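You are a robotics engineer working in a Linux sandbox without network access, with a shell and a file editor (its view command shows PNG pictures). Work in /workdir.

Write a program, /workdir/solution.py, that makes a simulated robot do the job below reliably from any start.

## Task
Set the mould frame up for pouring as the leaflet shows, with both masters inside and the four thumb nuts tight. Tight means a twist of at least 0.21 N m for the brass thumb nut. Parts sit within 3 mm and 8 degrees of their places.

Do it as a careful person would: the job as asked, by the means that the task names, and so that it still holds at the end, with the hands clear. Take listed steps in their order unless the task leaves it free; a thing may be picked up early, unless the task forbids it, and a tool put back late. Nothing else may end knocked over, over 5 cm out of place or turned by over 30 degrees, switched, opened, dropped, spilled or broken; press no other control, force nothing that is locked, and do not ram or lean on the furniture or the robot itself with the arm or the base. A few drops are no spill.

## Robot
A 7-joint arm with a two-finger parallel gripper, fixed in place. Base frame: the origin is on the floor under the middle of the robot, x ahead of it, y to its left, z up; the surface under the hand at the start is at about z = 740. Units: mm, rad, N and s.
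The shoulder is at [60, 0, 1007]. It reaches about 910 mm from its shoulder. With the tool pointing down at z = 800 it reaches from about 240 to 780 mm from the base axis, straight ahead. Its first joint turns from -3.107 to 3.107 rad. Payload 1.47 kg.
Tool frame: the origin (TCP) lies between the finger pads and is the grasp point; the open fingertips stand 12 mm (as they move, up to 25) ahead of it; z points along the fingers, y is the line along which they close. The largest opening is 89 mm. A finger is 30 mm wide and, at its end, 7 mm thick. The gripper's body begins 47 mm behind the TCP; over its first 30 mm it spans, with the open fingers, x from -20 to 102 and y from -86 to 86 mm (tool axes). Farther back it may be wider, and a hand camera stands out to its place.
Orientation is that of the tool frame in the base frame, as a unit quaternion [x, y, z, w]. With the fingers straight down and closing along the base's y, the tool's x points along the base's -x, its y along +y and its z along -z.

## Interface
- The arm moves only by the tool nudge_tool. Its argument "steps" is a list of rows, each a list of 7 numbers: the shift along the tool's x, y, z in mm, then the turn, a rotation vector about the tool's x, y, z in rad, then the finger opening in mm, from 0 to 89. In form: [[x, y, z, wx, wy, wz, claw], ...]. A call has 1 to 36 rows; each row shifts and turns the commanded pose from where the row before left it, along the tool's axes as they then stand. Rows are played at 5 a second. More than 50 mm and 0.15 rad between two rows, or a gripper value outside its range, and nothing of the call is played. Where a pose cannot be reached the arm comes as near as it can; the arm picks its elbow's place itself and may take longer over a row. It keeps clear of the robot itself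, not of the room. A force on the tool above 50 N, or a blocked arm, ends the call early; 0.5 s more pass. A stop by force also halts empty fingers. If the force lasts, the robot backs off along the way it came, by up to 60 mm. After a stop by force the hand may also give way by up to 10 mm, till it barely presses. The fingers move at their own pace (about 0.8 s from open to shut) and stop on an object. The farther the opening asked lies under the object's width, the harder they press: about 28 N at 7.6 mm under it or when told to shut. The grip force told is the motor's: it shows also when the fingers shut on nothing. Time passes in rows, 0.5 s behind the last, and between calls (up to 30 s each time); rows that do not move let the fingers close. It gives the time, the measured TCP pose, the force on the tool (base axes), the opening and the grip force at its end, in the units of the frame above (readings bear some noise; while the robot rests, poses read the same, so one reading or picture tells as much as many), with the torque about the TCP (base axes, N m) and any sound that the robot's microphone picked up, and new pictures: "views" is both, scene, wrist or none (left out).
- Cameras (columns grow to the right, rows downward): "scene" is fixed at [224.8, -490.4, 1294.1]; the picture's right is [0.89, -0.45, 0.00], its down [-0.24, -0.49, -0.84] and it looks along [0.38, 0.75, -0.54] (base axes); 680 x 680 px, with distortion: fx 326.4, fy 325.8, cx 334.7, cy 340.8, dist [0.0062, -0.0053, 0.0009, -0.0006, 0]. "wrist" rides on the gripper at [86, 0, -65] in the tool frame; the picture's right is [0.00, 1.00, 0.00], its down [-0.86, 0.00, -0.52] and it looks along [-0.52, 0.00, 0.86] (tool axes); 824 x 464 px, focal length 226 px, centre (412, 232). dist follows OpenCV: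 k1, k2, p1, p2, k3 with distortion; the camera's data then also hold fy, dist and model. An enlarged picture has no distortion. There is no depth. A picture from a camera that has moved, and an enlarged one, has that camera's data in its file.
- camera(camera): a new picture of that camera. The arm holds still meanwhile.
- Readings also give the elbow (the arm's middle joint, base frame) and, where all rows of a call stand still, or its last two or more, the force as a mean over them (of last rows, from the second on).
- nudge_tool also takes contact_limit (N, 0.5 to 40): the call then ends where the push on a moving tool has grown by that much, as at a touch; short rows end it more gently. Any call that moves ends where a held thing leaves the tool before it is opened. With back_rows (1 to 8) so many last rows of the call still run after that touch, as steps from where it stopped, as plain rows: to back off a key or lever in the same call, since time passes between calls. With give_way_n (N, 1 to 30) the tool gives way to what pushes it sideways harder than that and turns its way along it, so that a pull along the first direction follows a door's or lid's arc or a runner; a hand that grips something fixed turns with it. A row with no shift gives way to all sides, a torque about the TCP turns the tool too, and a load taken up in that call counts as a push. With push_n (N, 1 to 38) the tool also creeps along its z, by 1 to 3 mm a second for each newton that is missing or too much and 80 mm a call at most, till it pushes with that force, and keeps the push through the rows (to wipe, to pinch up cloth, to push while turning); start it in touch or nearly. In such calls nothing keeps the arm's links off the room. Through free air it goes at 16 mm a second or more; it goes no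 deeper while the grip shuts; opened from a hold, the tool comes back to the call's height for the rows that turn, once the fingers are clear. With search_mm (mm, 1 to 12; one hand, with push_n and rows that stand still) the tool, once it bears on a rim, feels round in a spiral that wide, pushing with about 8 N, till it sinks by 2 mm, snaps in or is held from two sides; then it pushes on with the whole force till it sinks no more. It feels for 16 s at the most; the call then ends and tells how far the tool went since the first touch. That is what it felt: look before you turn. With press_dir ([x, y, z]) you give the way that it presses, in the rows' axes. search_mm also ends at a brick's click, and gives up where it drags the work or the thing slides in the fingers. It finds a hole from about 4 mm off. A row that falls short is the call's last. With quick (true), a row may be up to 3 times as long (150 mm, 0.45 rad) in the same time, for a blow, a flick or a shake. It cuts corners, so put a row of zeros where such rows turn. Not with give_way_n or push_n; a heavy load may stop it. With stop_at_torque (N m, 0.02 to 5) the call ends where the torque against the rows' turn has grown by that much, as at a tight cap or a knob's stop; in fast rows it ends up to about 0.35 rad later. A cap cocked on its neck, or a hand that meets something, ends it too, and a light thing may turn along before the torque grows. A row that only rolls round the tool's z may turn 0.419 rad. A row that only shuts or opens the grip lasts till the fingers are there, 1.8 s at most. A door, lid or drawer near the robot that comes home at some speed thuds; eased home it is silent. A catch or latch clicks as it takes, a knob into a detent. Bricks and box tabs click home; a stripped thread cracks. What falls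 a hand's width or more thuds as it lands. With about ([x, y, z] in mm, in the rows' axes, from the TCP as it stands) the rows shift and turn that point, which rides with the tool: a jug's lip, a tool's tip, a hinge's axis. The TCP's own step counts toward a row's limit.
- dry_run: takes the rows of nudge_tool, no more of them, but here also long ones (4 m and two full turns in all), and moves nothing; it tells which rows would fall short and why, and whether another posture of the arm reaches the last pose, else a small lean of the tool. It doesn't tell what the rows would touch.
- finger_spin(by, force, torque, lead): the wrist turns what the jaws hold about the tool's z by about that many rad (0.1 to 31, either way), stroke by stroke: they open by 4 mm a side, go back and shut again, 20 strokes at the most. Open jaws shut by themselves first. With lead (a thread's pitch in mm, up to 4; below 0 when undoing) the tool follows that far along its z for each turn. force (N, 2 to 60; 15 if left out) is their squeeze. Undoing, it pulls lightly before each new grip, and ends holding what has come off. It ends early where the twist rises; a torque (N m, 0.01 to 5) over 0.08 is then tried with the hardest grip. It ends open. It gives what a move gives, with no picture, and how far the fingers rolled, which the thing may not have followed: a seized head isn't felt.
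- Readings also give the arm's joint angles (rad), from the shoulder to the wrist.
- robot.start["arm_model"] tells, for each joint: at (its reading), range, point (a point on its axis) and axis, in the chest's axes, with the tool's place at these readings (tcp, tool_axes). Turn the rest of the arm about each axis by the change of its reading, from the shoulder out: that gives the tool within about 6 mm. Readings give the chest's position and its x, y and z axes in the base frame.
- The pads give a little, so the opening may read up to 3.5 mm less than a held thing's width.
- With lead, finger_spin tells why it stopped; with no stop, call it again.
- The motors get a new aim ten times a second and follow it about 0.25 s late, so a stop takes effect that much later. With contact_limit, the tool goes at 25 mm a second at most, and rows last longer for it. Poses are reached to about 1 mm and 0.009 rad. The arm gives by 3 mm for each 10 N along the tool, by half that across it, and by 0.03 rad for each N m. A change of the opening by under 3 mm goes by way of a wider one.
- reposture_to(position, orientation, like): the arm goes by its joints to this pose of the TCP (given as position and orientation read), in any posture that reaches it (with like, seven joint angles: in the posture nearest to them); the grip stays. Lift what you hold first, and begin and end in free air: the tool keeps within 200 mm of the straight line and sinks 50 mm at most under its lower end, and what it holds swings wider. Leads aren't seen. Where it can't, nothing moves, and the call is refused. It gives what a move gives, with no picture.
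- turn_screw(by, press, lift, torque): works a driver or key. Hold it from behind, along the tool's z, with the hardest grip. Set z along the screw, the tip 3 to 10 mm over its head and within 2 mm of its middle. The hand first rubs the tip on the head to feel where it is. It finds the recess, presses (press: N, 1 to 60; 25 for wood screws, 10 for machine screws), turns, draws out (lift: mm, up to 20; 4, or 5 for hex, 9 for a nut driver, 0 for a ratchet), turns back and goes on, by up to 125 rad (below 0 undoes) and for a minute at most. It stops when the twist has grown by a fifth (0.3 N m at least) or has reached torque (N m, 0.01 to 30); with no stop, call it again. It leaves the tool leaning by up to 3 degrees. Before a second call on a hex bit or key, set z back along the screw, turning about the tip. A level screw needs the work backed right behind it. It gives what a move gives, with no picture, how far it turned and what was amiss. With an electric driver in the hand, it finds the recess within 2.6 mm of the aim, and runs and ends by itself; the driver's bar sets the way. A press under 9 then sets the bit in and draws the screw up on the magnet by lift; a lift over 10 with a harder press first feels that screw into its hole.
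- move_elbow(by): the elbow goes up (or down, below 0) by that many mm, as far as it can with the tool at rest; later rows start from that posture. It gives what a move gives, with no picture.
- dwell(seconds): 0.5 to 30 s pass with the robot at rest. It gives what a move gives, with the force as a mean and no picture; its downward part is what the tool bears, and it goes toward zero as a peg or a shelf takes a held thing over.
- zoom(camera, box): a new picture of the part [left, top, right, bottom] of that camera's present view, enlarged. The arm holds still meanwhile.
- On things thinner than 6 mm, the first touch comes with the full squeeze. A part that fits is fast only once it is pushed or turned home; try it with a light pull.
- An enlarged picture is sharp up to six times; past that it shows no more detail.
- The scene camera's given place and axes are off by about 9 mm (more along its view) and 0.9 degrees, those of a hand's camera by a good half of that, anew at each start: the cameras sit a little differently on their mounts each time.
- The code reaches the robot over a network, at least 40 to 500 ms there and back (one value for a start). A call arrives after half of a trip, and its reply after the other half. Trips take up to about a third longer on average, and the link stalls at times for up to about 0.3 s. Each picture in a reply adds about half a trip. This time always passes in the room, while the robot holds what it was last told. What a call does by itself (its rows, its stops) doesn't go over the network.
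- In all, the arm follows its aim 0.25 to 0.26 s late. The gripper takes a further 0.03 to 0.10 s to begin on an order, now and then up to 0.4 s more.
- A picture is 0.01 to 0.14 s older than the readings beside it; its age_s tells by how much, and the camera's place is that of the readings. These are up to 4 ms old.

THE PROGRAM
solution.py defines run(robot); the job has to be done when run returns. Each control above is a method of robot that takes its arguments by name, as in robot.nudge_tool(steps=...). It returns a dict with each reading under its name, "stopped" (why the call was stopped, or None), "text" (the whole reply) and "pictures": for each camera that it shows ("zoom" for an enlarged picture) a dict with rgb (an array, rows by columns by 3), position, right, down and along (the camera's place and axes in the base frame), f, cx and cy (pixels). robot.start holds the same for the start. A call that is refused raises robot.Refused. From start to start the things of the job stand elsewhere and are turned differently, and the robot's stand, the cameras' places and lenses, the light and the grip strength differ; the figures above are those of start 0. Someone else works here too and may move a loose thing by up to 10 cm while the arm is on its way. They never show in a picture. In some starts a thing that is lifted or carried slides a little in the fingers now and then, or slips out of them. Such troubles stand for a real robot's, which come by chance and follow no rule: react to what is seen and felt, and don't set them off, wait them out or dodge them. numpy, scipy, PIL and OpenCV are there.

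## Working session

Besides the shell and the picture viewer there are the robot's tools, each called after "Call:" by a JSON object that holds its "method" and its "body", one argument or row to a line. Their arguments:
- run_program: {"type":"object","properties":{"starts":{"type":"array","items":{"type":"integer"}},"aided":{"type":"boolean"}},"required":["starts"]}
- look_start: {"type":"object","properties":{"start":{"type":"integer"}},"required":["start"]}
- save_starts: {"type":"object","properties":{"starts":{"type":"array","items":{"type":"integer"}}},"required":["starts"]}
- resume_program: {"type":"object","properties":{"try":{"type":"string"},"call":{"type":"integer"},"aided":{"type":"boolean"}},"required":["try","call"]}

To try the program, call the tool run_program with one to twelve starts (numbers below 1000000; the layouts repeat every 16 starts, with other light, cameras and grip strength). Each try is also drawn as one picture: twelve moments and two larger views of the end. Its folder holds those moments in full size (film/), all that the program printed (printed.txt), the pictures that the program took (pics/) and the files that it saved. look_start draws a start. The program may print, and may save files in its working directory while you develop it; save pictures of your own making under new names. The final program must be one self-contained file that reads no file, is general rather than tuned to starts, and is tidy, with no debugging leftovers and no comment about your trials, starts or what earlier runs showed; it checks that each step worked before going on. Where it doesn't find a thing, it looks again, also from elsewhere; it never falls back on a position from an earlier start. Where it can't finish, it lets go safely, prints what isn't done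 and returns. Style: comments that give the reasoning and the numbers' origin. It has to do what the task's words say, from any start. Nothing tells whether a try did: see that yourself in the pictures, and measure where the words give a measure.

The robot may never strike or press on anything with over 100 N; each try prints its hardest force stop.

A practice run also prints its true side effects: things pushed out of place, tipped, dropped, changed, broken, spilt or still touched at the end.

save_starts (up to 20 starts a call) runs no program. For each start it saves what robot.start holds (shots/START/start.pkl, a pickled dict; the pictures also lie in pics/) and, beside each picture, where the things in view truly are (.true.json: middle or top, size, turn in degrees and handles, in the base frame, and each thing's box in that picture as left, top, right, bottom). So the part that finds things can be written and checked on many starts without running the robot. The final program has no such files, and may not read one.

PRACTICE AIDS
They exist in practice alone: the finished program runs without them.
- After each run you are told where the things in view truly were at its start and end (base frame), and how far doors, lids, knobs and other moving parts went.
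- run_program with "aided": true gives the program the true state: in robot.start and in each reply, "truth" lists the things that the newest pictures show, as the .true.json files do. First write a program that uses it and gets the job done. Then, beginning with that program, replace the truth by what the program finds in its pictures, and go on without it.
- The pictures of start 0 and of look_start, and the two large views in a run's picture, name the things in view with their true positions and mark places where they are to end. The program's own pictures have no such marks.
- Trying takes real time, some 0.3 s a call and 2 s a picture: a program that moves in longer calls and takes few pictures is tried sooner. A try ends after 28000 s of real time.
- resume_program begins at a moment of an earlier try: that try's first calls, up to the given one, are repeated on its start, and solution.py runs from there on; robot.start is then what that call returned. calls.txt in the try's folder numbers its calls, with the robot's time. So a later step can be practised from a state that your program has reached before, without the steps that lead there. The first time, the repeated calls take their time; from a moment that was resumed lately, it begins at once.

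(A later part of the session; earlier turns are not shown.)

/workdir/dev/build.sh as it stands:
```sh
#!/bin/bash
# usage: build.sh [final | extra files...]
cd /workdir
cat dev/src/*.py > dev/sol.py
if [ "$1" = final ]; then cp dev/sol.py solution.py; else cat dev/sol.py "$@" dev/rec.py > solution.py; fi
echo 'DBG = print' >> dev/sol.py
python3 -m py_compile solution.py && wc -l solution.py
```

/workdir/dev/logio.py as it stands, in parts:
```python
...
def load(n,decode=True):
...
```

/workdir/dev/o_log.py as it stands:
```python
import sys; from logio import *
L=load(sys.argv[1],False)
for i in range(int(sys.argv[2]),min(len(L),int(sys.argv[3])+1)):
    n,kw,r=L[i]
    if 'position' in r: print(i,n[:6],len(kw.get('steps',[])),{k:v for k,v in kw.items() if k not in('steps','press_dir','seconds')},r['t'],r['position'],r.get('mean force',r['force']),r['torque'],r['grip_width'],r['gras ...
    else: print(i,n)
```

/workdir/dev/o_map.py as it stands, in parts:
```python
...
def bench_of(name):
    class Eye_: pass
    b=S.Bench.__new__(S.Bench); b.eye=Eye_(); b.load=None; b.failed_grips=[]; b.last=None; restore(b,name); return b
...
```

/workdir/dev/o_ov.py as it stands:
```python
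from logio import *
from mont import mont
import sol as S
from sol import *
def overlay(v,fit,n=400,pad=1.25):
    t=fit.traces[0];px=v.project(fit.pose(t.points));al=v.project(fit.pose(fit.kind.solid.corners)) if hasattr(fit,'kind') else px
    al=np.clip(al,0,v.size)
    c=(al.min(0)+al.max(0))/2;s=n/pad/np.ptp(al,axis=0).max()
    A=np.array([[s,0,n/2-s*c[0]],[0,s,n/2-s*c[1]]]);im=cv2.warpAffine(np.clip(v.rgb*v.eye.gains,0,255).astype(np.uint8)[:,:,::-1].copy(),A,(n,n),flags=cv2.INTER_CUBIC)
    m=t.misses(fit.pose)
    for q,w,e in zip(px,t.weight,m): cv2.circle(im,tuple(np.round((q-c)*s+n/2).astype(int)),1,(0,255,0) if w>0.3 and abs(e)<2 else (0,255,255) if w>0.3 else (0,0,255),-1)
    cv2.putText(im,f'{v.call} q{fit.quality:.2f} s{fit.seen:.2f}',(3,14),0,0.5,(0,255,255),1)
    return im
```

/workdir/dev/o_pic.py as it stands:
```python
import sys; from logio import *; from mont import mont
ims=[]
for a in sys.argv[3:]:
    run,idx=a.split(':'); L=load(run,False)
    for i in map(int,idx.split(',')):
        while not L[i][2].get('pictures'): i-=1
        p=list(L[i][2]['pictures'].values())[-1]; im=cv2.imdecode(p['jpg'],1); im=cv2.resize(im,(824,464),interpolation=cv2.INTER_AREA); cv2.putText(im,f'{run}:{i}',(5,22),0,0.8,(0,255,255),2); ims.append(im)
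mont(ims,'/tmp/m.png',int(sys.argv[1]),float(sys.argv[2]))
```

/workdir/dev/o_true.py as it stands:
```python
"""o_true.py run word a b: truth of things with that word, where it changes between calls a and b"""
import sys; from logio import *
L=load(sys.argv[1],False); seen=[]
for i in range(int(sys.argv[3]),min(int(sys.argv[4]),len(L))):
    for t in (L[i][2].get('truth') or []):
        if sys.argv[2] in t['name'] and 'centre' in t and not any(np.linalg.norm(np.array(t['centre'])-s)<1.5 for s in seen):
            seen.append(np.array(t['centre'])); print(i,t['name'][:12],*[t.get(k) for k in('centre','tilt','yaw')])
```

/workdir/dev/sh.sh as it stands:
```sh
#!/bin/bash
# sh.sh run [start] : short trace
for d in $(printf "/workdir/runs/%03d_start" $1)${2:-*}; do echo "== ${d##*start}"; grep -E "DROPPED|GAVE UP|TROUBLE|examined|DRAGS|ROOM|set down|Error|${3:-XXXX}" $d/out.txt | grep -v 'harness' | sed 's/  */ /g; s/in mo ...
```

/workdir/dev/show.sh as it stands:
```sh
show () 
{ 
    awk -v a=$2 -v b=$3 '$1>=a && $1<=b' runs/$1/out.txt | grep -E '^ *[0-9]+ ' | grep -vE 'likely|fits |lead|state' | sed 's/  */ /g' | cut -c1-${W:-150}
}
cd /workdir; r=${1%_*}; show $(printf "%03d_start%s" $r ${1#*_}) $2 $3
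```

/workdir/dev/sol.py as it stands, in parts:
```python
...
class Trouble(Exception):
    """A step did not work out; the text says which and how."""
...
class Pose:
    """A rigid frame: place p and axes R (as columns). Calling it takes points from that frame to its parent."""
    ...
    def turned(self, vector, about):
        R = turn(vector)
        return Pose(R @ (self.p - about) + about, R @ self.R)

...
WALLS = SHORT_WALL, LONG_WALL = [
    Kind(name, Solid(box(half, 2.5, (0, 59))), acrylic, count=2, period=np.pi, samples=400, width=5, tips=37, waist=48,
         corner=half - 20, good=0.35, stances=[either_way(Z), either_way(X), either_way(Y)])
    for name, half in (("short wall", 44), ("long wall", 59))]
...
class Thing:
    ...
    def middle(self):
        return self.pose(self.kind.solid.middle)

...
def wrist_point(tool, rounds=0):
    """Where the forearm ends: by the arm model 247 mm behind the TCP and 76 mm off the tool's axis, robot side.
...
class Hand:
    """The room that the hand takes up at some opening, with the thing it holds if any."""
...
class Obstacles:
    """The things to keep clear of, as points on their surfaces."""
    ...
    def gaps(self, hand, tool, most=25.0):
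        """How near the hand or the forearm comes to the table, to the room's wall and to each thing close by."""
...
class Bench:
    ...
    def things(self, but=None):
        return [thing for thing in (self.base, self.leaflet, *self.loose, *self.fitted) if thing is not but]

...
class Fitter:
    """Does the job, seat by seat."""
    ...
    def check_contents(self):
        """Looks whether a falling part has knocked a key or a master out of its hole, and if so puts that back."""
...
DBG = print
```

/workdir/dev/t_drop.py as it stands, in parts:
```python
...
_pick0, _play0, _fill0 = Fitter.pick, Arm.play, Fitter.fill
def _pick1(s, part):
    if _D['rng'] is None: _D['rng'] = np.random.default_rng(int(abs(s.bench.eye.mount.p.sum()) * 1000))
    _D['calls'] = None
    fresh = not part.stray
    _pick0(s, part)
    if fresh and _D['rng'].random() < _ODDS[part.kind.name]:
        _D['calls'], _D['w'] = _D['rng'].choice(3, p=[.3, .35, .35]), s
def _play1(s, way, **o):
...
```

```bash
cd /workdir/dev; ./show.sh 45_57 268 300 | head; OMP_NUM_THREADS=1 python3 o_log.py 45_57 276 284 | cut -c1-220; ls ../runs/045_start57/state2* | tail -1; python3 - <<'E'
import pickle,glob,numpy as np
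c=pickle.load(open(sorted(glob.glob('../runs/045_start57/state2??.pkl'))[-1],'rb'))
print([(n,p.round()[:2].tolist()) for n,p,R in c[7] if n in('funnel','corner post','wooden block','top plate')])
E
W=100 ./sh.sh 45 57 | grep -v 'examined funnel' | tail -n +9 | head -14
```

```text
 272 base [0.25 0.03 0. ] -2 1.0 0.68
 272 sits [ 0.35 -0.47 -1.08] -1.1 0.8 1.0
 276 corner post [141. 362. 770.] seen [0.4 0.3 0. ] 0.99 0.79 w 22 36 tilt 0 0 gap 15.0
 279 width 22.0 [-0.1 0. 0.2] [-0.3 0.1 0.5] 22.0 [ 1. 0. 0.3 2.6 0. 0.5 -1.3]
 282 TROUBLE the arm was stopped on its way: stopped in row 2: the held thing left the tool; the commanded pose is now the measured one | stopped in r
 300 there funnel [0. 0.05 0. ]
276 zoom
277 nudge_ 7 {'contact_limit': 4} 394.3 [142.5, 362.9, 798.4] [-0.5, -0.6, 0.4] [0.01, 0.01, -0.02] 36.0 0.1  
278 nudge_ 1 {} 395.2 [141.1, 362.8, 798.4] [0.5, -0.2, -0.4] [-0.05, -0.05, -0.01] 36.0 0.0  
279 nudge_ 1 {} 396.6 [141.0, 362.7, 798.5] [-0.11, 0.05, 0.22] [-0.02, -0.03, -0.01] 22.0 22.0  
280 nudge_ 4 {'contact_limit': 6} 398.1 [140.0, 362.7, 817.9] [-0.2, 0.5, -0.6] [0.01, 0.0, 0.0] 22.0 22.5  
281 nudge_ 5 {} 399.8 [140.9, 360.5, 919.4] [1.0, 0.3, 0.6] [-0.03, -0.01, -0.05] 13.5 0.0  ['heard: thud']
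282 nudge_ 12 {} 400.8 [145.0, 358.8, 919.7] [0.6, 0.4, 0.8] [0.0, 0.05, 0.04] 13.0 0.0 stopped in row 2: the held thing left the tool; the commande ['heard: thud, thud, thud, thud']
283 nudge_ 1 {} 401.9 [143.5, 359.0, 919.6] [-0.05, 0.08, -0.06] [0.03, 0.01, -0.04] 28.1 0.1  
284 nudge_ 1 {} 402.9 [143.4, 359.0, 919.6] [0.31, -0.18, 0.05] [0.0, 0.0, -0.05] 31.9 0.0  
../runs/045_start57/state272.pkl
[('top plate', [241.0, 425.0]), ('corner post', [346.0, 633.0]), ('corner post', [117.0, 474.0]), ('corner post', [141.0, 362.0]), ('corner post', [107.0, 390.0]), ('funnel', [62.0, 431.0]), ('wooden block', [301.0, 584.0])]
 497 set down 0 [587.7 60.4 769.5] [ 0.5 0.5 -0.4] 54 True [ 0. 0.8 -0.3 1.7 1.1 1.5 -2.5]
 599 TROUBLE the arm was stopped on its way: stopped in row 9: the held thing left the tool; the com
 647 examined short wall [406.6 236.7 788.5] 139 0.95 0.95 0.89
 747 set down 0 [497.7 128.3 778.2] [0. 0.7 0.7] 0 False [-0.1 0.3 0.4 2.2 -0.1 0.7 1.1]
 857 TROUBLE no acorn master is to be seen | 10.9
 976 examined acorn master [401.9 272.4 780.7] 17 0.94 0.94 0.9
1151 TROUBLE no funnel is to be seen | 41.4
1270 TROUBLE no funnel is to be seen | 88.8
1389 TROUBLE no funnel is to be seen | 88.8
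1507 TROUBLE no funnel is to be seen | 88.8
1615 TROUBLE no funnel is to be seen | 88.8
1721 TROUBLE no funnel is to be seen | 88.8
1827 TROUBLE no funnel is to be seen | 88.8
```

```bash
cd /workdir/dev; sed -i 's/p=\[.3, .35, .35\]/p=[.4, .45, .15]/' t_drop.py; cat > t_small.py <<'E'
_ODDS = dict.fromkeys(_ODDS, 0); _ODDS.update({'blue key': .45, 'acorn master': .6, 'toadstool master': .6, 'corner post': .4})
def _fill2(s, seat):
    if seat.kind in WALLS: s.check_contents(); raise Trouble('harness ends')
    try: _fill0(s, seat, 3)
    except Trouble as t:
        DBG('GAVE UP', seat.kind.name, t); raise
Fitter.fill = _fill2
E
./build.sh dev/t_drop.py dev/t_small.py
```

```text
2480 solution.py
```

Call:
{"method": "run_program", "body": {
  "starts": [16,17,18,19,20,21,22,23,12,15],
  "aided": true
}}

```text
start 16: the program ran to its end; ended at 919 s after 614 calls; force stops 0; side effects: none; picture: runs/046_start16/film.png
truly, at the start (base frame, mm): mould frame base middle [435.0, 274.0, 788.0], turned -53.0 degrees; toadstool master middle [262.0, 209.0, 762.0], turned -45.0 degrees; acorn master middle [318.0, 188.0, 762.0], turned 17.0 degrees; blue register key middle [219.0, 302.0, 751.0], turned -161.0 degrees; blue register key middle [789.0, 85.0, 751.0], turned 173.0 degrees; blue register key middle [384.0, 116.0, 751.0], turned -151.0 degrees; blue register key middle [675.0, 112.0, 751.0], turned -26.0 degrees; slotted corner post middle [299.0, 251.0, 770.0], turned 47.0 degrees; slotted corner post middle [180.0, 354.0, 770.0], turned 156.0 degrees; slotted corner post middle [234.0, 508.0, 770.0], turned 26.0 degrees; slotted corner post middle [364.0, 160.0, 770.0], turned 47.0 degrees; short acrylic wall middle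 [516.0, 116.0, 778.0], turned -49.0 degrees; short acrylic wall middle [543.0, 140.0, 778.0], turned -49.0 degrees; long acrylic wall middle [571.0, 165.0, 778.0], turned -49.0 degrees; long acrylic wall middle [599.0, 189.0, 778.0], turned -49.0 degrees; teal top plate middle [300.0, 409.0, 758.0], turned -45.0 degrees
truly, at the end (base frame, mm): mould frame base middle [435.0, 274.0, 788.0], turned -53.0 degrees; toadstool master middle [422.0, 293.0, 779.0], turned 2.0 degrees; acorn master middle [450.0, 256.0, 779.0], turned 84.0 degrees; blue register key middle [388.0, 288.0, 768.0], turned 106.0 degrees; blue register key middle [484.0, 261.0, 768.0], turned -163.0 degrees; blue register key middle [435.0, 324.0, 768.0], turned -75.0 degrees; blue register key middle [435.0, 224.0, 768.0], turned -122.0 degrees; slotted corner post middle [435.0, 356.0, 787.0], turned 127.0 degrees; slotted corner post middle [435.0, 193.0, 787.0], turned 127.0 degrees; slotted corner post middle [515.0, 253.0, 787.0], turned -143.0 degrees; slotted corner post middle [356.0, 296.0, 787.0], turned 37.0 degrees; short acrylic wall middle [516.0, 116.0, 778.0], turned -49.0 degrees; short acrylic wall middle [543.0, 140.0, 778.0], turned -49.0 degrees; long acrylic wall middle [571.0, 165.0, 778.0], turned -49.0 degrees; long acrylic wall middle [599.0, 189.0, 778.0], turned -49.0 degrees; teal top plate middle [300.0, 409.0, 758.0], turned -45.0 degrees
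Stopped: harness ends.
 4 troubles

start 17: the program ran to its end; ended at 704 s after 502 calls; force stops 0; side effects: none; picture: runs/046_start17/film.png
truly, at the start (base frame, mm): mould frame base middle [380.0, 338.0, 788.0], turned -51.0 degrees; toadstool master middle [320.0, 206.0, 762.0], turned -157.0 degrees; acorn master middle [404.0, 99.0, 762.0], turned -170.0 degrees; blue register key middle [533.0, 96.0, 751.0], turned -42.0 degrees; blue register key middle [539.0, 0.0, 751.0], turned 60.0 degrees; blue register key middle [377.0, 158.0, 751.0], turned -4.0 degrees; blue register key middle [712.0, 155.0, 751.0], turned 43.0 degrees; slotted corner post middle [138.0, 525.0, 770.0], turned 142.0 degrees; slotted corner post middle [124.0, 350.0, 770.0], turned -167.0 degrees; slotted corner post middle [90.0, 398.0, 770.0], turned 46.0 degrees; slotted corner post middle [229.0, 294.0, 770.0], turned -65.0 degrees; short acrylic wall middle [466.0, 162.0, 778.0], turned -51.0 degrees; short acrylic wall middle [495.0, 185.0, 778.0], turned -51.0 degrees; long acrylic wall middle [523.0, 209.0, 778.0], turned -51.0 degrees; long acrylic wall middle [552.0, 232.0, 778.0], turned -51.0 degrees; teal top plate middle [201.0, 430.0, 758.0], turned -43.0 degrees
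truly, at the end (base frame, mm): mould frame base middle [380.0, 338.0, 788.0], turned -51.0 degrees; toadstool master middle [320.0, 205.0, 762.0], turned -156.0 degrees; blue register key middle [382.0, 288.0, 768.0], turned 85.0 degrees; blue register key middle [377.0, 387.0, 768.0], turned -2.0 degrees; blue register key middle [332.0, 350.0, 768.0], turned -55.0 degrees; blue register key middle [428.0, 326.0, 768.0], turned 112.0 degrees; slotted corner post middle [138.0, 525.0, 770.0], turned 142.0 degrees; slotted corner post middle [124.0, 350.0, 770.0], turned -167.0 degrees; slotted corner post middle [90.0, 398.0, 770.0], turned 46.0 degrees; slotted corner post middle [229.0, 294.0, 770.0], turned -65.0 degrees; short acrylic wall middle [466.0, 162.0, 778.0], turned -51.0 degrees; short acrylic wall middle [495.0, 185.0, 778.0], turned -51.0 degrees; long acrylic wall middle [523.0, 209.0, 778.0], turned -51.0 degrees; long acrylic wall middle [552.0, 232.0, 778.0], turned -51.0 degrees; teal top plate middle [201.0, 430.0, 758.0], turned -43.0 degrees; orange pouring cone middle [57.0, 486.0, 765.0], turned -173.0 degrees
Stopped: no acorn master is to be seen.
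 4 troubles

start 18: the program ran to its end; ended at 912 s after 582 calls; force stops 0; side effects: none; picture: runs/046_start18/film.png
truly, at the start (base frame, mm): mould frame base middle [448.0, -69.0, 788.0], turned -92.0 degrees; toadstool master middle [299.0, -168.0, 762.0], turned 58.0 degrees; acorn master middle [324.0, -9.0, 762.0], turned 31.0 degrees; blue register key middle [346.0, -95.0, 751.0], turned 174.0 degrees; blue register key middle [423.0, -200.0, 751.0], turned -178.0 degrees; blue register key middle [308.0, -109.0, 751.0], turned 99.0 degrees; blue register key middle [547.0, -435.0, 751.0], turned -128.0 degrees; slotted corner post middle [525.0, 238.0, 770.0], turned -177.0 degrees; slotted corner post middle [300.0, -69.0, 770.0], turned -120.0 degrees; slotted corner post middle [291.0, -242.0, 770.0], turned -126.0 degrees; slotted corner post middle [300.0, 267.0, 770.0], turned 91.0 degrees; short acrylic wall middle [402.0, -284.0, 778.0], turned -85.0 degrees; short acrylic wall middle [438.0, -280.0, 778.0], turned -85.0 degrees; long acrylic wall middle [475.0, -277.0, 778.0], turned -85.0 degrees; long acrylic wall middle [512.0, -273.0, 778.0], turned -85.0 degrees; teal top plate middle [399.0, 134.0, 758.0], turned -95.0 degrees
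truly, at the end (base frame, mm): 
Stopped: harness ends.
 3 troubles

start 19: the program ran to its end; ended at 968 s after 711 calls; force stops 0; side effects: frame post on the floor; picture: runs/046_start19/film.png
truly, at the start (base frame, mm): mould frame base middle [302.0, 344.0, 788.0], turned -50.0 degrees; toadstool master middle [102.0, 416.0, 762.0], turned -153.0 degrees; acorn master middle [156.0, 307.0, 762.0], turned 102.0 degrees; blue register key middle [344.0, 124.0, 751.0], turned 124.0 degrees; blue register key middle [395.0, 138.0, 751.0], turned -138.0 degrees; blue register key middle [531.0, 91.0, 751.0], turned -154.0 degrees; blue register key middle [592.0, 235.0, 751.0], turned -22.0 degrees; slotted corner post middle [161.0, 381.0, 770.0], turned -19.0 degrees; slotted corner post middle [87.0, 620.0, 770.0], turned 138.0 degrees; slotted corner post middle [36.0, 484.0, 770.0], turned -26.0 degrees; slotted corner post middle [246.0, 245.0, 770.0], turned -143.0 degrees; short acrylic wall middle [427.0, 196.0, 778.0], turned -45.0 degrees; short acrylic wall middle [453.0, 222.0, 778.0], turned -45.0 degrees; long acrylic wall middle [479.0, 248.0, 778.0], turned -45.0 degrees; long acrylic wall middle [505.0, 275.0, 778.0], turned -45.0 degrees; teal top plate middle [168.0, 528.0, 758.0], turned -35.0 degrees
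truly, at the end (base frame, mm): mould frame base middle [302.0, 344.0, 788.0], turned -50.0 degrees; toadstool master middle [287.0, 362.0, 779.0], turned -153.0 degrees; acorn master middle [318.0, 326.0, 779.0], turned 72.0 degrees; blue register key middle [253.0, 356.0, 768.0], turned 103.0 degrees; blue register key middle [299.0, 394.0, 768.0], turned 92.0 degrees; blue register key middle [304.0, 295.0, 768.0], turned -116.0 degrees; blue register key middle [350.0, 333.0, 768.0], turned 148.0 degrees; slotted corner post middle [298.0, 427.0, 787.0], turned -50.0 degrees; slotted corner post middle [45.0, 845.0, 11.0], turned -101.0 degrees; slotted corner post middle [305.0, 263.0, 787.0], turned -50.0 degrees; slotted corner post middle [221.0, 362.0, 787.0], turned -50.0 degrees; short acrylic wall middle [427.0, 196.0, 778.0], turned -45.0 degrees; short acrylic wall middle [453.0, 222.0, 778.0], turned -45.0 degrees; long acrylic wall middle [479.0, 248.0, 778.0], turned -45.0 degrees; teal top plate middle [168.0, 528.0, 758.0], turned -35.0 degrees; orange pouring cone middle [284.0, 696.0, 765.0], turned -114.0 degrees
Stopped: no corner post is to be seen.
 5 troubles

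start 20: the program ran to its end; ended at 828 s after 614 calls; force stops 0; side effects: none; picture: runs/046_start20/film.png
truly, at the start (base frame, mm): mould frame base middle [458.0, -43.0, 788.0], turned -88.0 degrees; toadstool master middle [287.0, -54.0, 762.0], turned 148.0 degrees; acorn master middle [325.0, 4.0, 762.0], turned 116.0 degrees; blue register key middle [335.0, -92.0, 751.0], turned 57.0 degrees; blue register key middle [310.0, -177.0, 751.0], turned 55.0 degrees; blue register key middle [526.0, -329.0, 751.0], turned 37.0 degrees; blue register key middle [389.0, -368.0, 751.0], turned -74.0 degrees; slotted corner post middle [294.0, 172.0, 770.0], turned -118.0 degrees; slotted corner post middle [321.0, 101.0, 770.0], turned 74.0 degrees; slotted corner post middle [467.0, 288.0, 770.0], turned 168.0 degrees; slotted corner post middle [327.0, 54.0, 770.0], turned 72.0 degrees; short acrylic wall middle [368.0, -240.0, 778.0], turned -97.0 degrees; short acrylic wall middle [405.0, -245.0, 778.0], turned -97.0 degrees; long acrylic wall middle [441.0, -249.0, 778.0], turned -97.0 degrees; long acrylic wall middle [478.0, -254.0, 778.0], turned -97.0 degrees; teal top plate middle [464.0, 168.0, 758.0], turned -85.0 degrees
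truly, at the end (base frame, mm): mould frame base middle [458.0, -43.0, 788.0], turned -88.0 degrees; toadstool master middle [458.0, -21.0, 779.0], turned 60.0 degrees; acorn master middle [459.0, -66.0, 779.0], turned 120.0 degrees; blue register key middle [427.0, -4.0, 768.0], turned 89.0 degrees; blue register key middle [486.0, -2.0, 768.0], turned 110.0 degrees; blue register key middle [489.0, -81.0, 768.0], turned 140.0 degrees; blue register key middle [429.0, -83.0, 768.0], turned 121.0 degrees; slotted corner post middle [410.0, -109.0, 787.0], turned -178.0 degrees; slotted corner post middle [506.0, 24.0, 787.0], turned 2.0 degrees; slotted corner post middle [510.0, -106.0, 787.0], turned 2.0 degrees; slotted corner post middle [406.0, 21.0, 787.0], turned 2.0 degrees; short acrylic wall middle [368.0, -240.0, 778.0], turned -97.0 degrees; short acrylic wall middle [405.0, -245.0, 778.0], turned -97.0 degrees; long acrylic wall middle [441.0, -249.0, 778.0], turned -97.0 degrees; long acrylic wall middle [478.0, -254.0, 778.0], turned -97.0 degrees; teal top plate middle [464.0, 168.0, 758.0], turned -85.0 degrees
Stopped: harness ends.
 3 troubles

start 21: the program ran to its end; ended at 505 s after 367 calls; force stops 0; side effects: frame key on the floor; picture: runs/046_start21/film.png
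truly, at the start (base frame, mm): mould frame base middle [426.0, 426.0, 788.0], turned -46.0 degrees; toadstool master middle [90.0, 543.0, 762.0], turned -155.0 degrees; acorn master middle [359.0, 276.0, 762.0], turned 129.0 degrees; blue register key middle [260.0, 467.0, 751.0], turned -40.0 degrees; blue register key middle [438.0, 251.0, 751.0], turned 125.0 degrees; blue register key middle [340.0, 376.0, 751.0], turned 137.0 degrees; blue register key middle [693.0, 182.0, 751.0], turned 107.0 degrees; slotted corner post middle [324.0, 784.0, 770.0], turned 26.0 degrees; slotted corner post middle [190.0, 472.0, 770.0], turned 5.0 degrees; slotted corner post middle [139.0, 633.0, 770.0], turned -178.0 degrees; slotted corner post middle [277.0, 353.0, 770.0], turned -120.0 degrees; short acrylic wall middle [498.0, 267.0, 778.0], turned -45.0 degrees; short acrylic wall middle [524.0, 293.0, 778.0], turned -45.0 degrees; long acrylic wall middle [550.0, 319.0, 778.0], turned -45.0 degrees; long acrylic wall middle [576.0, 345.0, 778.0], turned -45.0 degrees; teal top plate middle [271.0, 599.0, 758.0], turned -47.0 degrees
truly, at the end (base frame, mm): mould frame base middle [426.0, 426.0, 788.0], turned -46.0 degrees; toadstool master middle [90.0, 543.0, 762.0], turned -155.0 degrees; acorn master middle [359.0, 276.0, 762.0], turned 129.0 degrees; blue register key middle [432.0, 376.0, 768.0], turned 159.0 degrees; slotted corner post middle [324.0, 784.0, 770.0], turned 26.0 degrees; slotted corner post middle [190.0, 472.0, 770.0], turned 5.0 degrees; slotted corner post middle [139.0, 633.0, 770.0], turned -178.0 degrees; slotted corner post middle [277.0, 353.0, 770.0], turned -120.0 degrees; short acrylic wall middle [498.0, 267.0, 778.0],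 turned -45.0 degrees; short acrylic wall middle [524.0, 293.0, 778.0], turned -45.0 degrees; long acrylic wall middle [550.0, 319.0, 778.0], turned -45.0 degrees; long acrylic wall middle [576.0, 345.0, 778.0], turned -45.0 degrees; teal top plate middle [271.0, 599.0, 758.0], turned -47.0 degrees; orange pouring cone middle [175.0, 532.0, 765.0], turned 50.0 degrees; brass thumb nut middle [612.0, 118.0, 747.0], turned 3.0 degrees; brass thumb nut middle [514.0, 157.0, 747.0], turned -151.0 degrees
Stopped: no blue key is to be seen.
 4 troubles

start 22: the program ran to its end; ended at 1103 s after 721 calls; force stops 0; side effects: none; picture: runs/046_start22/film.png
truly, at the start (base frame, mm): mould frame base middle [461.0, -35.0, 788.0], turned -87.0 degrees; toadstool master middle [306.0, -57.0, 762.0], turned -122.0 degrees; acorn master middle [312.0, 3.0, 762.0], turned 173.0 degrees; blue register key middle [369.0, -157.0, 751.0], turned -160.0 degrees; blue register key middle [366.0, -370.0, 751.0], turned 110.0 degrees; blue register key middle [328.0, -145.0, 751.0], turned -127.0 degrees; blue register key middle [509.0, -371.0, 751.0], turned 59.0 degrees; slotted corner post middle [376.0, 292.0, 770.0], turned 89.0 degrees; slotted corner post middle [316.0, 202.0, 770.0], turned -113.0 degrees; slotted corner post middle [316.0, 315.0, 770.0], turned -150.0 degrees; slotted corner post middle [286.0, 258.0, 770.0], turned -54.0 degrees; short acrylic wall middle [399.0, -254.0, 778.0], turned -77.0 degrees; short acrylic wall middle [435.0, -245.0, 778.0], turned -77.0 degrees; long acrylic wall middle [471.0, -237.0, 778.0], turned -77.0 degrees; long acrylic wall middle [507.0, -228.0, 778.0], turned -77.0 degrees; teal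 top plate middle [419.0, 164.0, 758.0], turned -85.0 degrees
truly, at the end (base frame, mm): mould frame base middle [460.0, -35.0, 788.0], turned -88.0 degrees; toadstool master middle [459.0, -13.0, 779.0], turned -47.0 degrees; acorn master middle [461.0, -59.0, 779.0], turned -91.0 degrees; blue register key middle [488.0, 7.0, 768.0], turned -177.0 degrees; blue register key middle [432.0, -76.0, 768.0], turned -143.0 degrees; blue register key middle [429.0, 4.0, 768.0], turned -8.0 degrees; blue register key middle [492.0, -74.0, 768.0], turned 171.0 degrees; slotted corner post middle [512.0, -98.0, 787.0], turned -87.0 degrees; slotted corner post middle [407.0, 28.0, 787.0], turned -88.0 degrees; slotted corner post middle [413.0, -103.0, 787.0], turned -178.0 degrees; slotted corner post middle [508.0, 32.0, 787.0], turned -178.0 degrees; short acrylic wall middle [399.0, -254.0, 778.0], turned -77.0 degrees; short acrylic wall middle [435.0, -245.0, 778.0], turned -77.0 degrees; long acrylic wall middle [471.0, -237.0, 778.0], turned -77.0 degrees; long acrylic wall middle [507.0, -228.0, 778.0], turned -77.0 degrees; teal top plate middle [419.0, 164.0, 758.0], turned -85.0 degrees
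Stopped: harness ends.
 5 troubles

start 23: the program ran to its end; ended at 1125 s after 677 calls; force stops 0; side effects: none; picture: runs/046_start23/film.png
truly, at the start (base frame, mm): mould frame base middle [329.0, 408.0, 788.0], turned -47.0 degrees; toadstool master middle [502.0, 199.0, 762.0], turned -106.0 degrees; acorn master middle [53.0, 594.0, 762.0], turned -144.0 degrees; blue register key middle [522.0, 143.0, 751.0], turned -82.0 degrees; blue register key middle [639.0, 348.0, 751.0], turned 162.0 degrees; blue register key middle [417.0, 152.0, 751.0], turned -102.0 degrees; blue register key middle [302.0, 266.0, 751.0], turned -22.0 degrees; slotted corner post middle [166.0, 380.0, 770.0], turned 38.0 degrees; slotted corner post middle [208.0, 792.0, 770.0], turned 13.0 degrees; slotted corner post middle [338.0, 213.0, 770.0], turned 10.0 degrees; slotted corner post middle [20.0, 523.0, 770.0], turned 52.0 degrees; short acrylic wall middle [427.0, 267.0, 778.0], turned -45.0 degrees; short acrylic wall middle [453.0, 293.0, 778.0], turned -45.0 degrees; long acrylic wall middle [479.0, 319.0, 778.0], turned -45.0 degrees; long acrylic wall middle [505.0, 345.0, 778.0], turned -45.0 degrees; teal top plate middle [186.0, 553.0, 758.0], turned -49.0 degrees
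truly, at the end (base frame, mm): mould frame base middle [329.0, 408.0, 788.0], turned -47.0 degrees; toadstool master middle [314.0, 425.0, 779.0], turned 24.0 degrees; acorn master middle [345.0, 391.0, 779.0], turned 128.0 degrees; blue register key middle [322.0, 458.0, 768.0], turned -179.0 degrees; blue register key middle [335.0, 359.0, 768.0], turned -104.0 degrees; blue register key middle [377.0, 400.0, 768.0], turned -43.0 degrees; blue register key middle [280.0, 417.0, 768.0], turned -70.0 degrees; slotted corner post middle [321.0, 489.0, 787.0], turned -47.0 degrees; slotted corner post middle [409.0, 395.0, 787.0], turned -47.0 degrees; slotted corner post middle [248.0, 421.0, 787.0], turned 43.0 degrees; slotted corner post middle [337.0, 327.0, 787.0], turned 43.0 degrees; short acrylic wall middle [427.0, 267.0, 778.0], turned -45.0 degrees; short acrylic wall middle [453.0, 293.0, 778.0], turned -45.0 degrees; long acrylic wall middle [479.0, 319.0, 778.0], turned -45.0 degrees; long acrylic wall middle [505.0, 345.0, 778.0], turned -45.0 degrees; teal top plate middle [186.0, 553.0, 758.0], turned -49.0 degrees
Stopped: harness ends.
 4 troubles

start 12: the program ran to its end; ended at 861 s after 597 calls; force stops 0; side effects: none; picture: runs/046_start12/film.png
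truly, at the start (base frame, mm): mould frame base middle [396.0, 378.0, 788.0], turned -136.0 degrees; toadstool master middle [311.0, 269.0, 762.0], turned 160.0 degrees; acorn master middle [359.0, 230.0, 762.0], turned -46.0 degrees; blue register key middle [506.0, 46.0, 751.0], turned 152.0 degrees; blue register key middle [470.0, 106.0, 751.0], turned -36.0 degrees; blue register key middle [634.0, 133.0, 751.0], turned 30.0 degrees; blue register key middle [428.0, 133.0, 751.0], turned -57.0 degrees; slotted corner post middle [246.0, 346.0, 770.0], turned 47.0 degrees; slotted corner post middle [236.0, 280.0, 770.0], turned -124.0 degrees; slotted corner post middle [137.0, 425.0, 770.0], turned -101.0 degrees; slotted corner post middle [397.0, 188.0, 770.0], turned 9.0 degrees; short acrylic wall middle [483.0, 189.0, 778.0], turned -33.0 degrees; short acrylic wall middle [503.0, 220.0, 778.0], turned -33.0 degrees; long acrylic wall middle [523.0, 251.0, 778.0], turned -33.0 degrees; long acrylic wall middle [544.0, 282.0, 778.0], turned -33.0 degrees; teal top plate middle [242.0, 532.0, 758.0], turned -69.0 degrees
truly, at the end (base frame, mm): mould frame base middle [396.0, 378.0, 788.0], turned -136.0 degrees; toadstool master middle [412.0, 393.0, 779.0], turned -151.0 degrees; acorn master middle [379.0, 362.0, 779.0], turned -153.0 degrees; blue register key middle [347.0, 372.0, 768.0], turned 123.0 degrees; blue register key middle [446.0, 385.0, 768.0], turned -4.0 degrees; blue register key middle [388.0, 329.0, 768.0], turned 104.0 degrees; blue register key middle [404.0, 427.0, 768.0], turned 145.0 degrees; slotted corner post middle [315.0, 370.0, 787.0], turned 44.0 degrees; slotted corner post middle [408.0, 460.0, 787.0], turned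 -46.0 degrees; slotted corner post middle [385.0, 298.0, 787.0], turned -136.0 degrees; slotted corner post middle [477.0, 388.0, 787.0], turned -45.0 degrees; short acrylic wall middle [483.0, 189.0, 778.0], turned -33.0 degrees; short acrylic wall middle [503.0, 220.0, 778.0], turned -33.0 degrees; long acrylic wall middle [523.0, 251.0, 778.0], turned -33.0 degrees; long acrylic wall middle [544.0, 282.0, 778.0], turned -33.0 degrees; teal top plate middle [242.0, 532.0, 758.0], turned -69.0 degrees
Stopped: harness ends.
 3 troubles

start 15: the program ran to its end; ended at 1069 s after 578 calls; force stops 0; side effects: none; picture: runs/046_start15/film.png
truly, at the start (base frame, mm): mould frame base middle [479.0, 27.0, 788.0], turned -83.0 degrees; toadstool master middle [349.0, 59.0, 762.0], turned 82.0 degrees; acorn master middle [334.0, 263.0, 762.0], turned 47.0 degrees; blue register key middle [635.0, -223.0, 751.0], turned -60.0 degrees; blue register key middle [510.0, -363.0, 751.0], turned -48.0 degrees; blue register key middle [680.0, -223.0, 751.0], turned -135.0 degrees; blue register key middle [404.0, -311.0, 751.0], turned 14.0 degrees; slotted corner post middle [399.0, 347.0, 770.0], turned -108.0 degrees; slotted corner post middle [332.0, 180.0, 770.0], turned -68.0 degrees; slotted corner post middle [521.0, 341.0, 770.0], turned 169.0 degrees; slotted corner post middle [377.0, 154.0, 770.0], turned 65.0 degrees; short acrylic wall middle [440.0, -191.0, 778.0], turned -110.0 degrees; short acrylic wall middle [474.0, -204.0, 778.0], turned -110.0 degrees; long acrylic wall middle [509.0, -217.0, 778.0], turned -110.0 degrees; long acrylic wall middle [544.0, -230.0, 778.0], turned -110.0 degrees; teal top plate middle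 [517.0, 224.0, 758.0], turned -94.0 degrees
truly, at the end (base frame, mm): mould frame base middle [479.0, 27.0, 788.0], turned -83.0 degrees; toadstool master middle [349.0, 59.0, 762.0], turned 82.0 degrees; acorn master middle [590.0, 158.0, 761.0], turned -152.0 degrees; blue register key middle [504.0, 71.0, 768.0], turned -98.0 degrees; blue register key middle [513.0, -8.0, 768.0], turned -104.0 degrees; blue register key middle [445.0, 64.0, 768.0], turned 83.0 degrees; slotted corner post middle [399.0, 347.0, 770.0], turned -108.0 degrees; slotted corner post middle [332.0, 180.0, 770.0], turned -68.0 degrees; slotted corner post middle [521.0, 341.0, 770.0], turned 169.0 degrees; slotted corner post middle [377.0, 154.0, 770.0], turned 65.0 degrees; short acrylic wall middle [440.0, -191.0, 778.0], turned -110.0 degrees; short acrylic wall middle [474.0, -204.0, 778.0], turned -110.0 degrees; long acrylic wall middle [509.0, -217.0, 778.0], turned -110.0 degrees; long acrylic wall middle [544.0, -230.0, 778.0], turned -110.0 degrees; teal top plate middle [517.0, 224.0, 758.0], turned -94.0 degrees; orange pouring cone middle [711.0, 294.0, 765.0], turned -174.0 degrees
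Stopped: the hand touched something on its way down to the acorn master.
 6 troubles
```

```bash
cd /workdir/dev; grep -c DROPPED ../runs/046_*/out.txt | sed 's/.*start//; s/.out.txt//' | tr '\n' ' '; for s in 17 19 21; do W=120 ./sh.sh 46 $s | grep -v 'is to be seen' | tac | sed '/DROPPED/q' | tac | head -8; done; W=130 ./sh.sh 46 15 'acorn master \[' | tac | sed '/DROPPED/q' | tac | head -20; grep -h TROUBLE ../runs/046_*/out.txt | grep -v -E 'harness|to be seen' | cut -c1-90
```

```text
12:4 15:4 16:3 17:2 18:4 19:3 20:3 21:1 22:5 23:4  253 DROPPED acorn master from [397. 319. 852.] mf [ 25. 1. 111.]
 258 TROUBLE the acorn master does not sit in its place | 30.9
 305 examined acorn master [319.5 204.6 790.3] 168 0.23 0.27 0.94
 317 examined acorn master [461.2 55.9 753. ] 157 0.25 0.33 0.76
 329 examined acorn master [393.8 320.1 787.3] 180 0.0 0.0 1.0
 343 examined acorn master [607.1 21.8 755. ] 0 0.41 0.53 0.68
 355 examined acorn master [ 55. 489.6 801.1] 101 0.12 0.12 1.0
 367 examined acorn master [729. 202.5 753.7] 0 0.34 0.52 0.58
 429 DROPPED corner post from [112. 597. 889.] mf [-315. 16. 149.]
 498 examined corner post [153.8 492.5 755.5] 94 0.23 0.23 0.63
 522 examined corner post [132. 518.4 761.1] 90 0.18 0.18 0.77
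 534 examined corner post [188.4 512.2 758.9] 81 0.23 0.23 0.72
 559 examined corner post [350.8 390.9 766.4] 90 0.34 0.34 0.86
 573 examined corner post [ 22.7 290.5 750.2] 90 0.25 0.25 1.0
 604 examined corner post [240.3 365.4 780.4] 90 0.15 0.16 0.7
 634 examined corner post [160.4 503.7 752.1] 83 0.25 0.25 0.65
 101 DROPPED blue key from [356. 396. 871.] mf [-27. -71. 130.]
 160 examined blue key [367.9 408.9 767.8] 180 0.0 0.0 0.87
 271 examined blue key [431.8 375.9 770.7] 180 0.0 0.74 0.39
 342 examined blue key [431.8 375.9 770.4] 180 0.0 0.76 0.39
 451 DROPPED acorn master from [440. 78. 883.] mf [-54. -33. 142.]
 498 examined acorn master [590.4 158.2 760.4] 162 0.83 0.83 0.88
 509 acorn master [590. 158. 760.] seen [-0.6 0.1 0. ] 0.73 0.89 w 25.2 39.2 tilt 144 54 gap 1.1
 510 TROUBLE the hand touched something on its way down to the acorn master | stopped in row 4: the force on the tool 38.7
 564 examined acorn master [590.3 158.2 760.8] 162 0.92 0.92 0.89
 575 acorn master [590. 158. 761.] seen [-0.4 0.1 0. ] 0.71 0.9 w 25.2 39.2 tilt 144 53 gap 1.5
 576 TROUBLE the hand touched something on its way down to the acorn master | stopped in row 3: the force on the tool 38.7
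 576 GAVE UP acorn master the hand touched something on its way down to the acorn master
 284 TROUBLE the acorn master does not sit in its place |  31.1
 510 TROUBLE the hand touched something on its way down to the acorn master | stopped in r
 576 TROUBLE the hand touched something on its way down to the acorn master | stopped in r
 210 TROUBLE the blue key is not where it was |  27.6
 258 TROUBLE the acorn master does not sit in its place |  30.9
 167 TROUBLE the blue key is not where it was |  27.8
 116 TROUBLE the blue key does not sit in its place |  20.1
 251 TROUBLE the blue key does not sit in its place |  20.0
  93 TROUBLE the blue key does not sit in its place |  19.7
```

```bash
cd /workdir/dev; OMP_NUM_THREADS=1 python3 o_true.py 46_17 acorn 250 502; OMP_NUM_THREADS=1 python3 o_true.py 46_21 key 99 130 | tail -5;  OMP_NUM_THREADS=1 python3 o_true.py 46_19 post 427 440 | tail -4; OMP_NUM_THREADS=1 python3 o_log.py 46_19 427 430 | cut -c1-150;  OMP_NUM_THREADS=1 python3 o_log.py 46_15 505 511 | cut -c1-170; python3 o_map.py 46_17 46_15; OMP_NUM_THREADS=1 python3 o_pic.py 3 0.6 46_15:489,492,509
```

```text
250 acorn master [399.0, 319.0, 884.0] 1 -151.0
252 acorn master [164.0, 127.0, 62.0] 129 25.0
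253 acorn master [157.0, 121.0, 59.0] 100 -2.0
99 blue registe [340.0, 377.0, 871.0] 1 138.0
99 blue registe [693.0, 182.0, 751.0] 0 107.0
100 blue registe [251.0, 261.0, 559.0] 138 -84.0
101 blue registe [-154.0, 429.0, 28.0] 153 -145.0
102 blue registe [-158.0, 431.0, 11.0] 180 -147.0
427 slotted corn [305.0, 263.0, 787.0] 0 -50.0
427 slotted corn [221.0, 362.0, 787.0] 0 -50.0
428 slotted corn [165.0, 909.0, 45.0] 157 -171.0
429 slotted corn [45.0, 845.0, 11.0] 90 -101.0
427 nudge_ 5 {} 566.5 [89.1, 619.6, 917.1] [-0.6, -1.3, -0.8] [-0.05, -0.03, -0.04] 22.0 22.2  
428 nudge_ 3 {} 567.9 [154.8, 552.4, 920.3] [0.1, -0.2, 1.0] [-0.01, 0.01, 0.03] 26.5 0.0  ['heard: thud, thud']
429 nudge_ 1 {} 568.9 [155.1, 552.2, 920.4] [-0.12, -0.11, 0.51] [0.0, 0.01, 0.0] 13.2 0.0  
430 nudge_ 1 {} 569.9 [155.1, 552.3, 920.4] [-0.11, -0.11, 0.14] [0.02, 0.02, -0.02] 28.3 0.1  
505 nudge_ 16 {'contact_limit': 4} 913.8 [582.5, 154.6, 809.4] [0.7, 0.4, 0.8] [-0.03, 0.0, 0.01] 38.7 0.0  
506 nudge_ 1 {'contact_limit': 4} 914.8 [581.3, 155.4, 811.3] [-0.4, -0.8, -0.2] [0.0, 0.0, -0.05] 38.7 0.1  
507 nudge_ 1 {'contact_limit': 4} 916.0 [582.2, 154.8, 811.5] [0.1, 1.0, 0.1] [0.0, 0.03, -0.02] 38.7 0.0  
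508 dwell 0 {} 917.4 [582.2, 154.5, 811.4] [0.0, 0.18, 0.07] [0.02, 0.0, 0.05] 38.7 0.1  
509 zoom
510 nudge_ 7 {'contact_limit': 4} 919.5 [583.9, 154.7, 805.4] [-0.3, -0.4, -0.4] [0.0, 0.01, 0.0] 38.7 0.0 stopped in row 4: the force on the tool changed by as much a 
511 nudge_ 1 {} 920.8 [583.8, 154.8, 805.3] [-0.26, 0.18, 0.43] [-0.01, 0.01, 0.01] 43.0 0.1  
46_17 base in leaflet [-90.34  -1.27   0.85] leaf [442.64 402.64 740.  ] 45.0471071062891 base yaw -50.79133612590374
46_15 base in leaflet [-118.52    5.25    0.5 ] leaf [597.58  22.1  740.  ] -0.017601596642754177 base yaw -82.99971907537167
```

View /tmp/m.png

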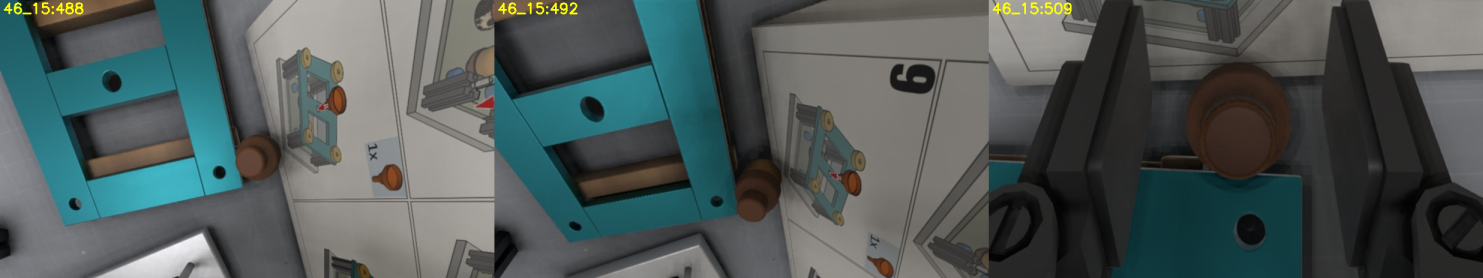

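```bash
cd /workdir/dev; cat > _a.py <<'E'
from o_map import *
L=load('46_15',False); b=bench_of('046_start15/state498.pkl'); m=L[0][2]['arm_model']
def fk(q):
    T=Pose(); pts=[]; ax=[]
    for a,p,u,x in zip(m['at'],m['point'],m['axis'],q):
        pts.append(T(p)+(0,0,1007)); ax.append(T.R@u); T=T@Pose().turned(np.array(u)*(x-a),np.array(p,float))
    return np.array(pts),np.array(ax),T(m['tcp'])+(0,0,1007)
for i in (508,510,576):
    r=L[i][2]; t=Pose(r['position'],Rot.from_quat(r['orientation']).as_matrix()); pts,ax,tcp=fk(r['joint angles'])
    print(i,np.round(r['joint angles'],2),'elbow',pts[3].round(),'j5',pts[4].round(),'j7',pts[6].round(),'ax6',ax[5].round(2),'model wrist',S.wrist_point(t,2).round(),'z',t.R[:,2].round(2),'x',t.R[:,0].round(2),r['text'].split('stopped')[1][:200] if r['stopped'] else '')
    for th in b.things():
        g=S.Obstacles([th],b.leaflet.pose).gaps(S.Hand(39),t,60)[2:]
        if g.min(initial=99)<45: print('    ',th.kind.name,th.middle.round(),g.round(1))
E
OMP_NUM_THREADS=1 python3 _a.py | cut -c1-420; grep -n "^def gripper_boxes" -A22 src/d_view.py | cut -d- -f2-; ls ../runs/046_start15/film
```

```text
508 [ 0.2   0.6   0.34  2.44  0.61 -0.92 -0.18] elbow [ 259.   57. 1221.] j5 [339. 168. 898.] j7 [461. 151. 900.] ax6 [0.14 0.96 0.23] model wrist [338. 152. 895.] z [ 0.81  0.03 -0.59] x [ 0.59 -0.08  0.81] 
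     mould frame base [479.  28. 789.] [ 1. 60.]
     leaflet [696.  22. 875.] [20.8 60. ]
     top plate [516. 224. 758.] [28.3 60. ]
     cradle [516. 224. 747.] [34.2 60. ]
     corner post [332. 180. 770.] [41.7]
     corner post [376. 154. 770.] [43.3]
     acorn master [590. 158. 760.] [12.5 60. ]
510 [ 0.2   0.62  0.33  2.42  0.61 -0.92 -0.18] elbow [ 263.   59. 1216.] j5 [341. 170. 892.] j7 [463. 151. 894.] ax6 [0.14 0.96 0.23] model wrist [340. 153. 890.] z [ 0.81  0.02 -0.59] x [ 0.59 -0.09  0.8 ]  in row 4: the force on the tool changed by as much as was asked; the commanded pose now lies on the row's line, as far along as the tool got
     mould frame base [479.  28. 789.] [ 1.1 60. ]
     leaflet [696.  22. 875.] [16.2 60. ]
     top plate [516. 224. 758.] [24.4 60. ]
     cradle [516. 224. 747.] [29.2 60. ]
     corner post [332. 180. 770.] [36.4]
     corner post [376. 154. 770.] [37.7]
     acorn master [590. 158. 760.] [10.8 60. ]
576 [ 0.2   0.62  0.34  2.42  0.62 -0.92 -0.2 ] elbow [ 263.   58. 1217.] j5 [340. 171. 894.] j7 [462. 152. 894.] ax6 [0.15 0.96 0.23] model wrist [339. 154. 891.] z [ 0.8   0.02 -0.59] x [ 0.59 -0.08  0.8 ]  in row 3: the force on the tool changed by as much as was asked; the commanded pose now lies on the row's line, as far along as the tool got
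     mould frame base [479.  28. 789.] [ 1.4 60. ]
     leaflet [696.  22. 875.] [17.3 60. ]
     top plate [516. 224. 758.] [23.9 60. ]
     cradle [516. 224. 747.] [28.7 60. ]
     corner post [332. 180. 770.] [37.6]
     corner post [376. 154. 770.] [39.2]
     acorn master [590. 158. 760.] [10.5 60. ]
00_0s.png
01_38s.png
02_73s.png
03_119s.png
04_175s.png
05_258s.png
06_355s.png
07_492s.png
08_682s.png
09_798s.png
10_955s.png
11_1069s.png
```

```bash
cd /workdir; ls; ls dev dev/src; cat dev/build.sh; wc -l dev/src/*.py; cp -r dev/src dev/src_r45
```

```text
__pycache__
dev
pics
runs
shots
solution.py
start0
dev:
_a.py
_e.py
ba.py
build.sh
cal8.pkl
ed.py
fitio.py
geo1.py
lib0.py
logio.py
mont.py
o_acr.py
o_cal.py
o_chain.py
o_col.py
o_err.py
o_eval.py
o_exam.py
o_fk.py
o_flat.py
o_j.py
o_leaf.py
o_log.py
o_map.py
o_ov.py
o_pic.py
o_plan.py
o_post.py
o_prof.py
o_rack.py
o_shove.py
o_stock.py
o_sur.py
o_tmp.py
o_top.py
o_true.py
rec.py
sh.sh
show.sh
sol.py
src
src_r26
src_r29
src_r32
src_r33
src_r37
src_r41
state.txt
survio.py
t_data.py
t_drop.py
t_job.py
t_nut.py
t_probe.py
t_prof.py
t_small.py
t_start.py
t_state.py
t_sur.py
t_tip.py
t_tmp.py
t_walls.py
tr.sh

dev/src:
a_head.py
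b_parts.py
c_arm.py
d_view.py
e_fit.py
f_find.py
g_plan.py
h_bench.py
i_work.py
#!/bin/bash
# usage: build.sh [final | extra files...]
cd /workdir
cat dev/src/*.py > dev/sol.py
if [ "$1" = final ]; then cp dev/sol.py solution.py; else cat dev/sol.py "$@" dev/rec.py > solution.py; fi
echo 'DBG = print' >> dev/sol.py
python3 -m py_compile solution.py && wc -l solution.py
   155 dev/src/a_head.py
   281 dev/src/b_parts.py
   204 dev/src/c_arm.py
    98 dev/src/d_view.py
   174 dev/src/e_fit.py
   311 dev/src/f_find.py
   245 dev/src/g_plan.py
   412 dev/src/h_bench.py
   508 dev/src/i_work.py
  2388 total
```

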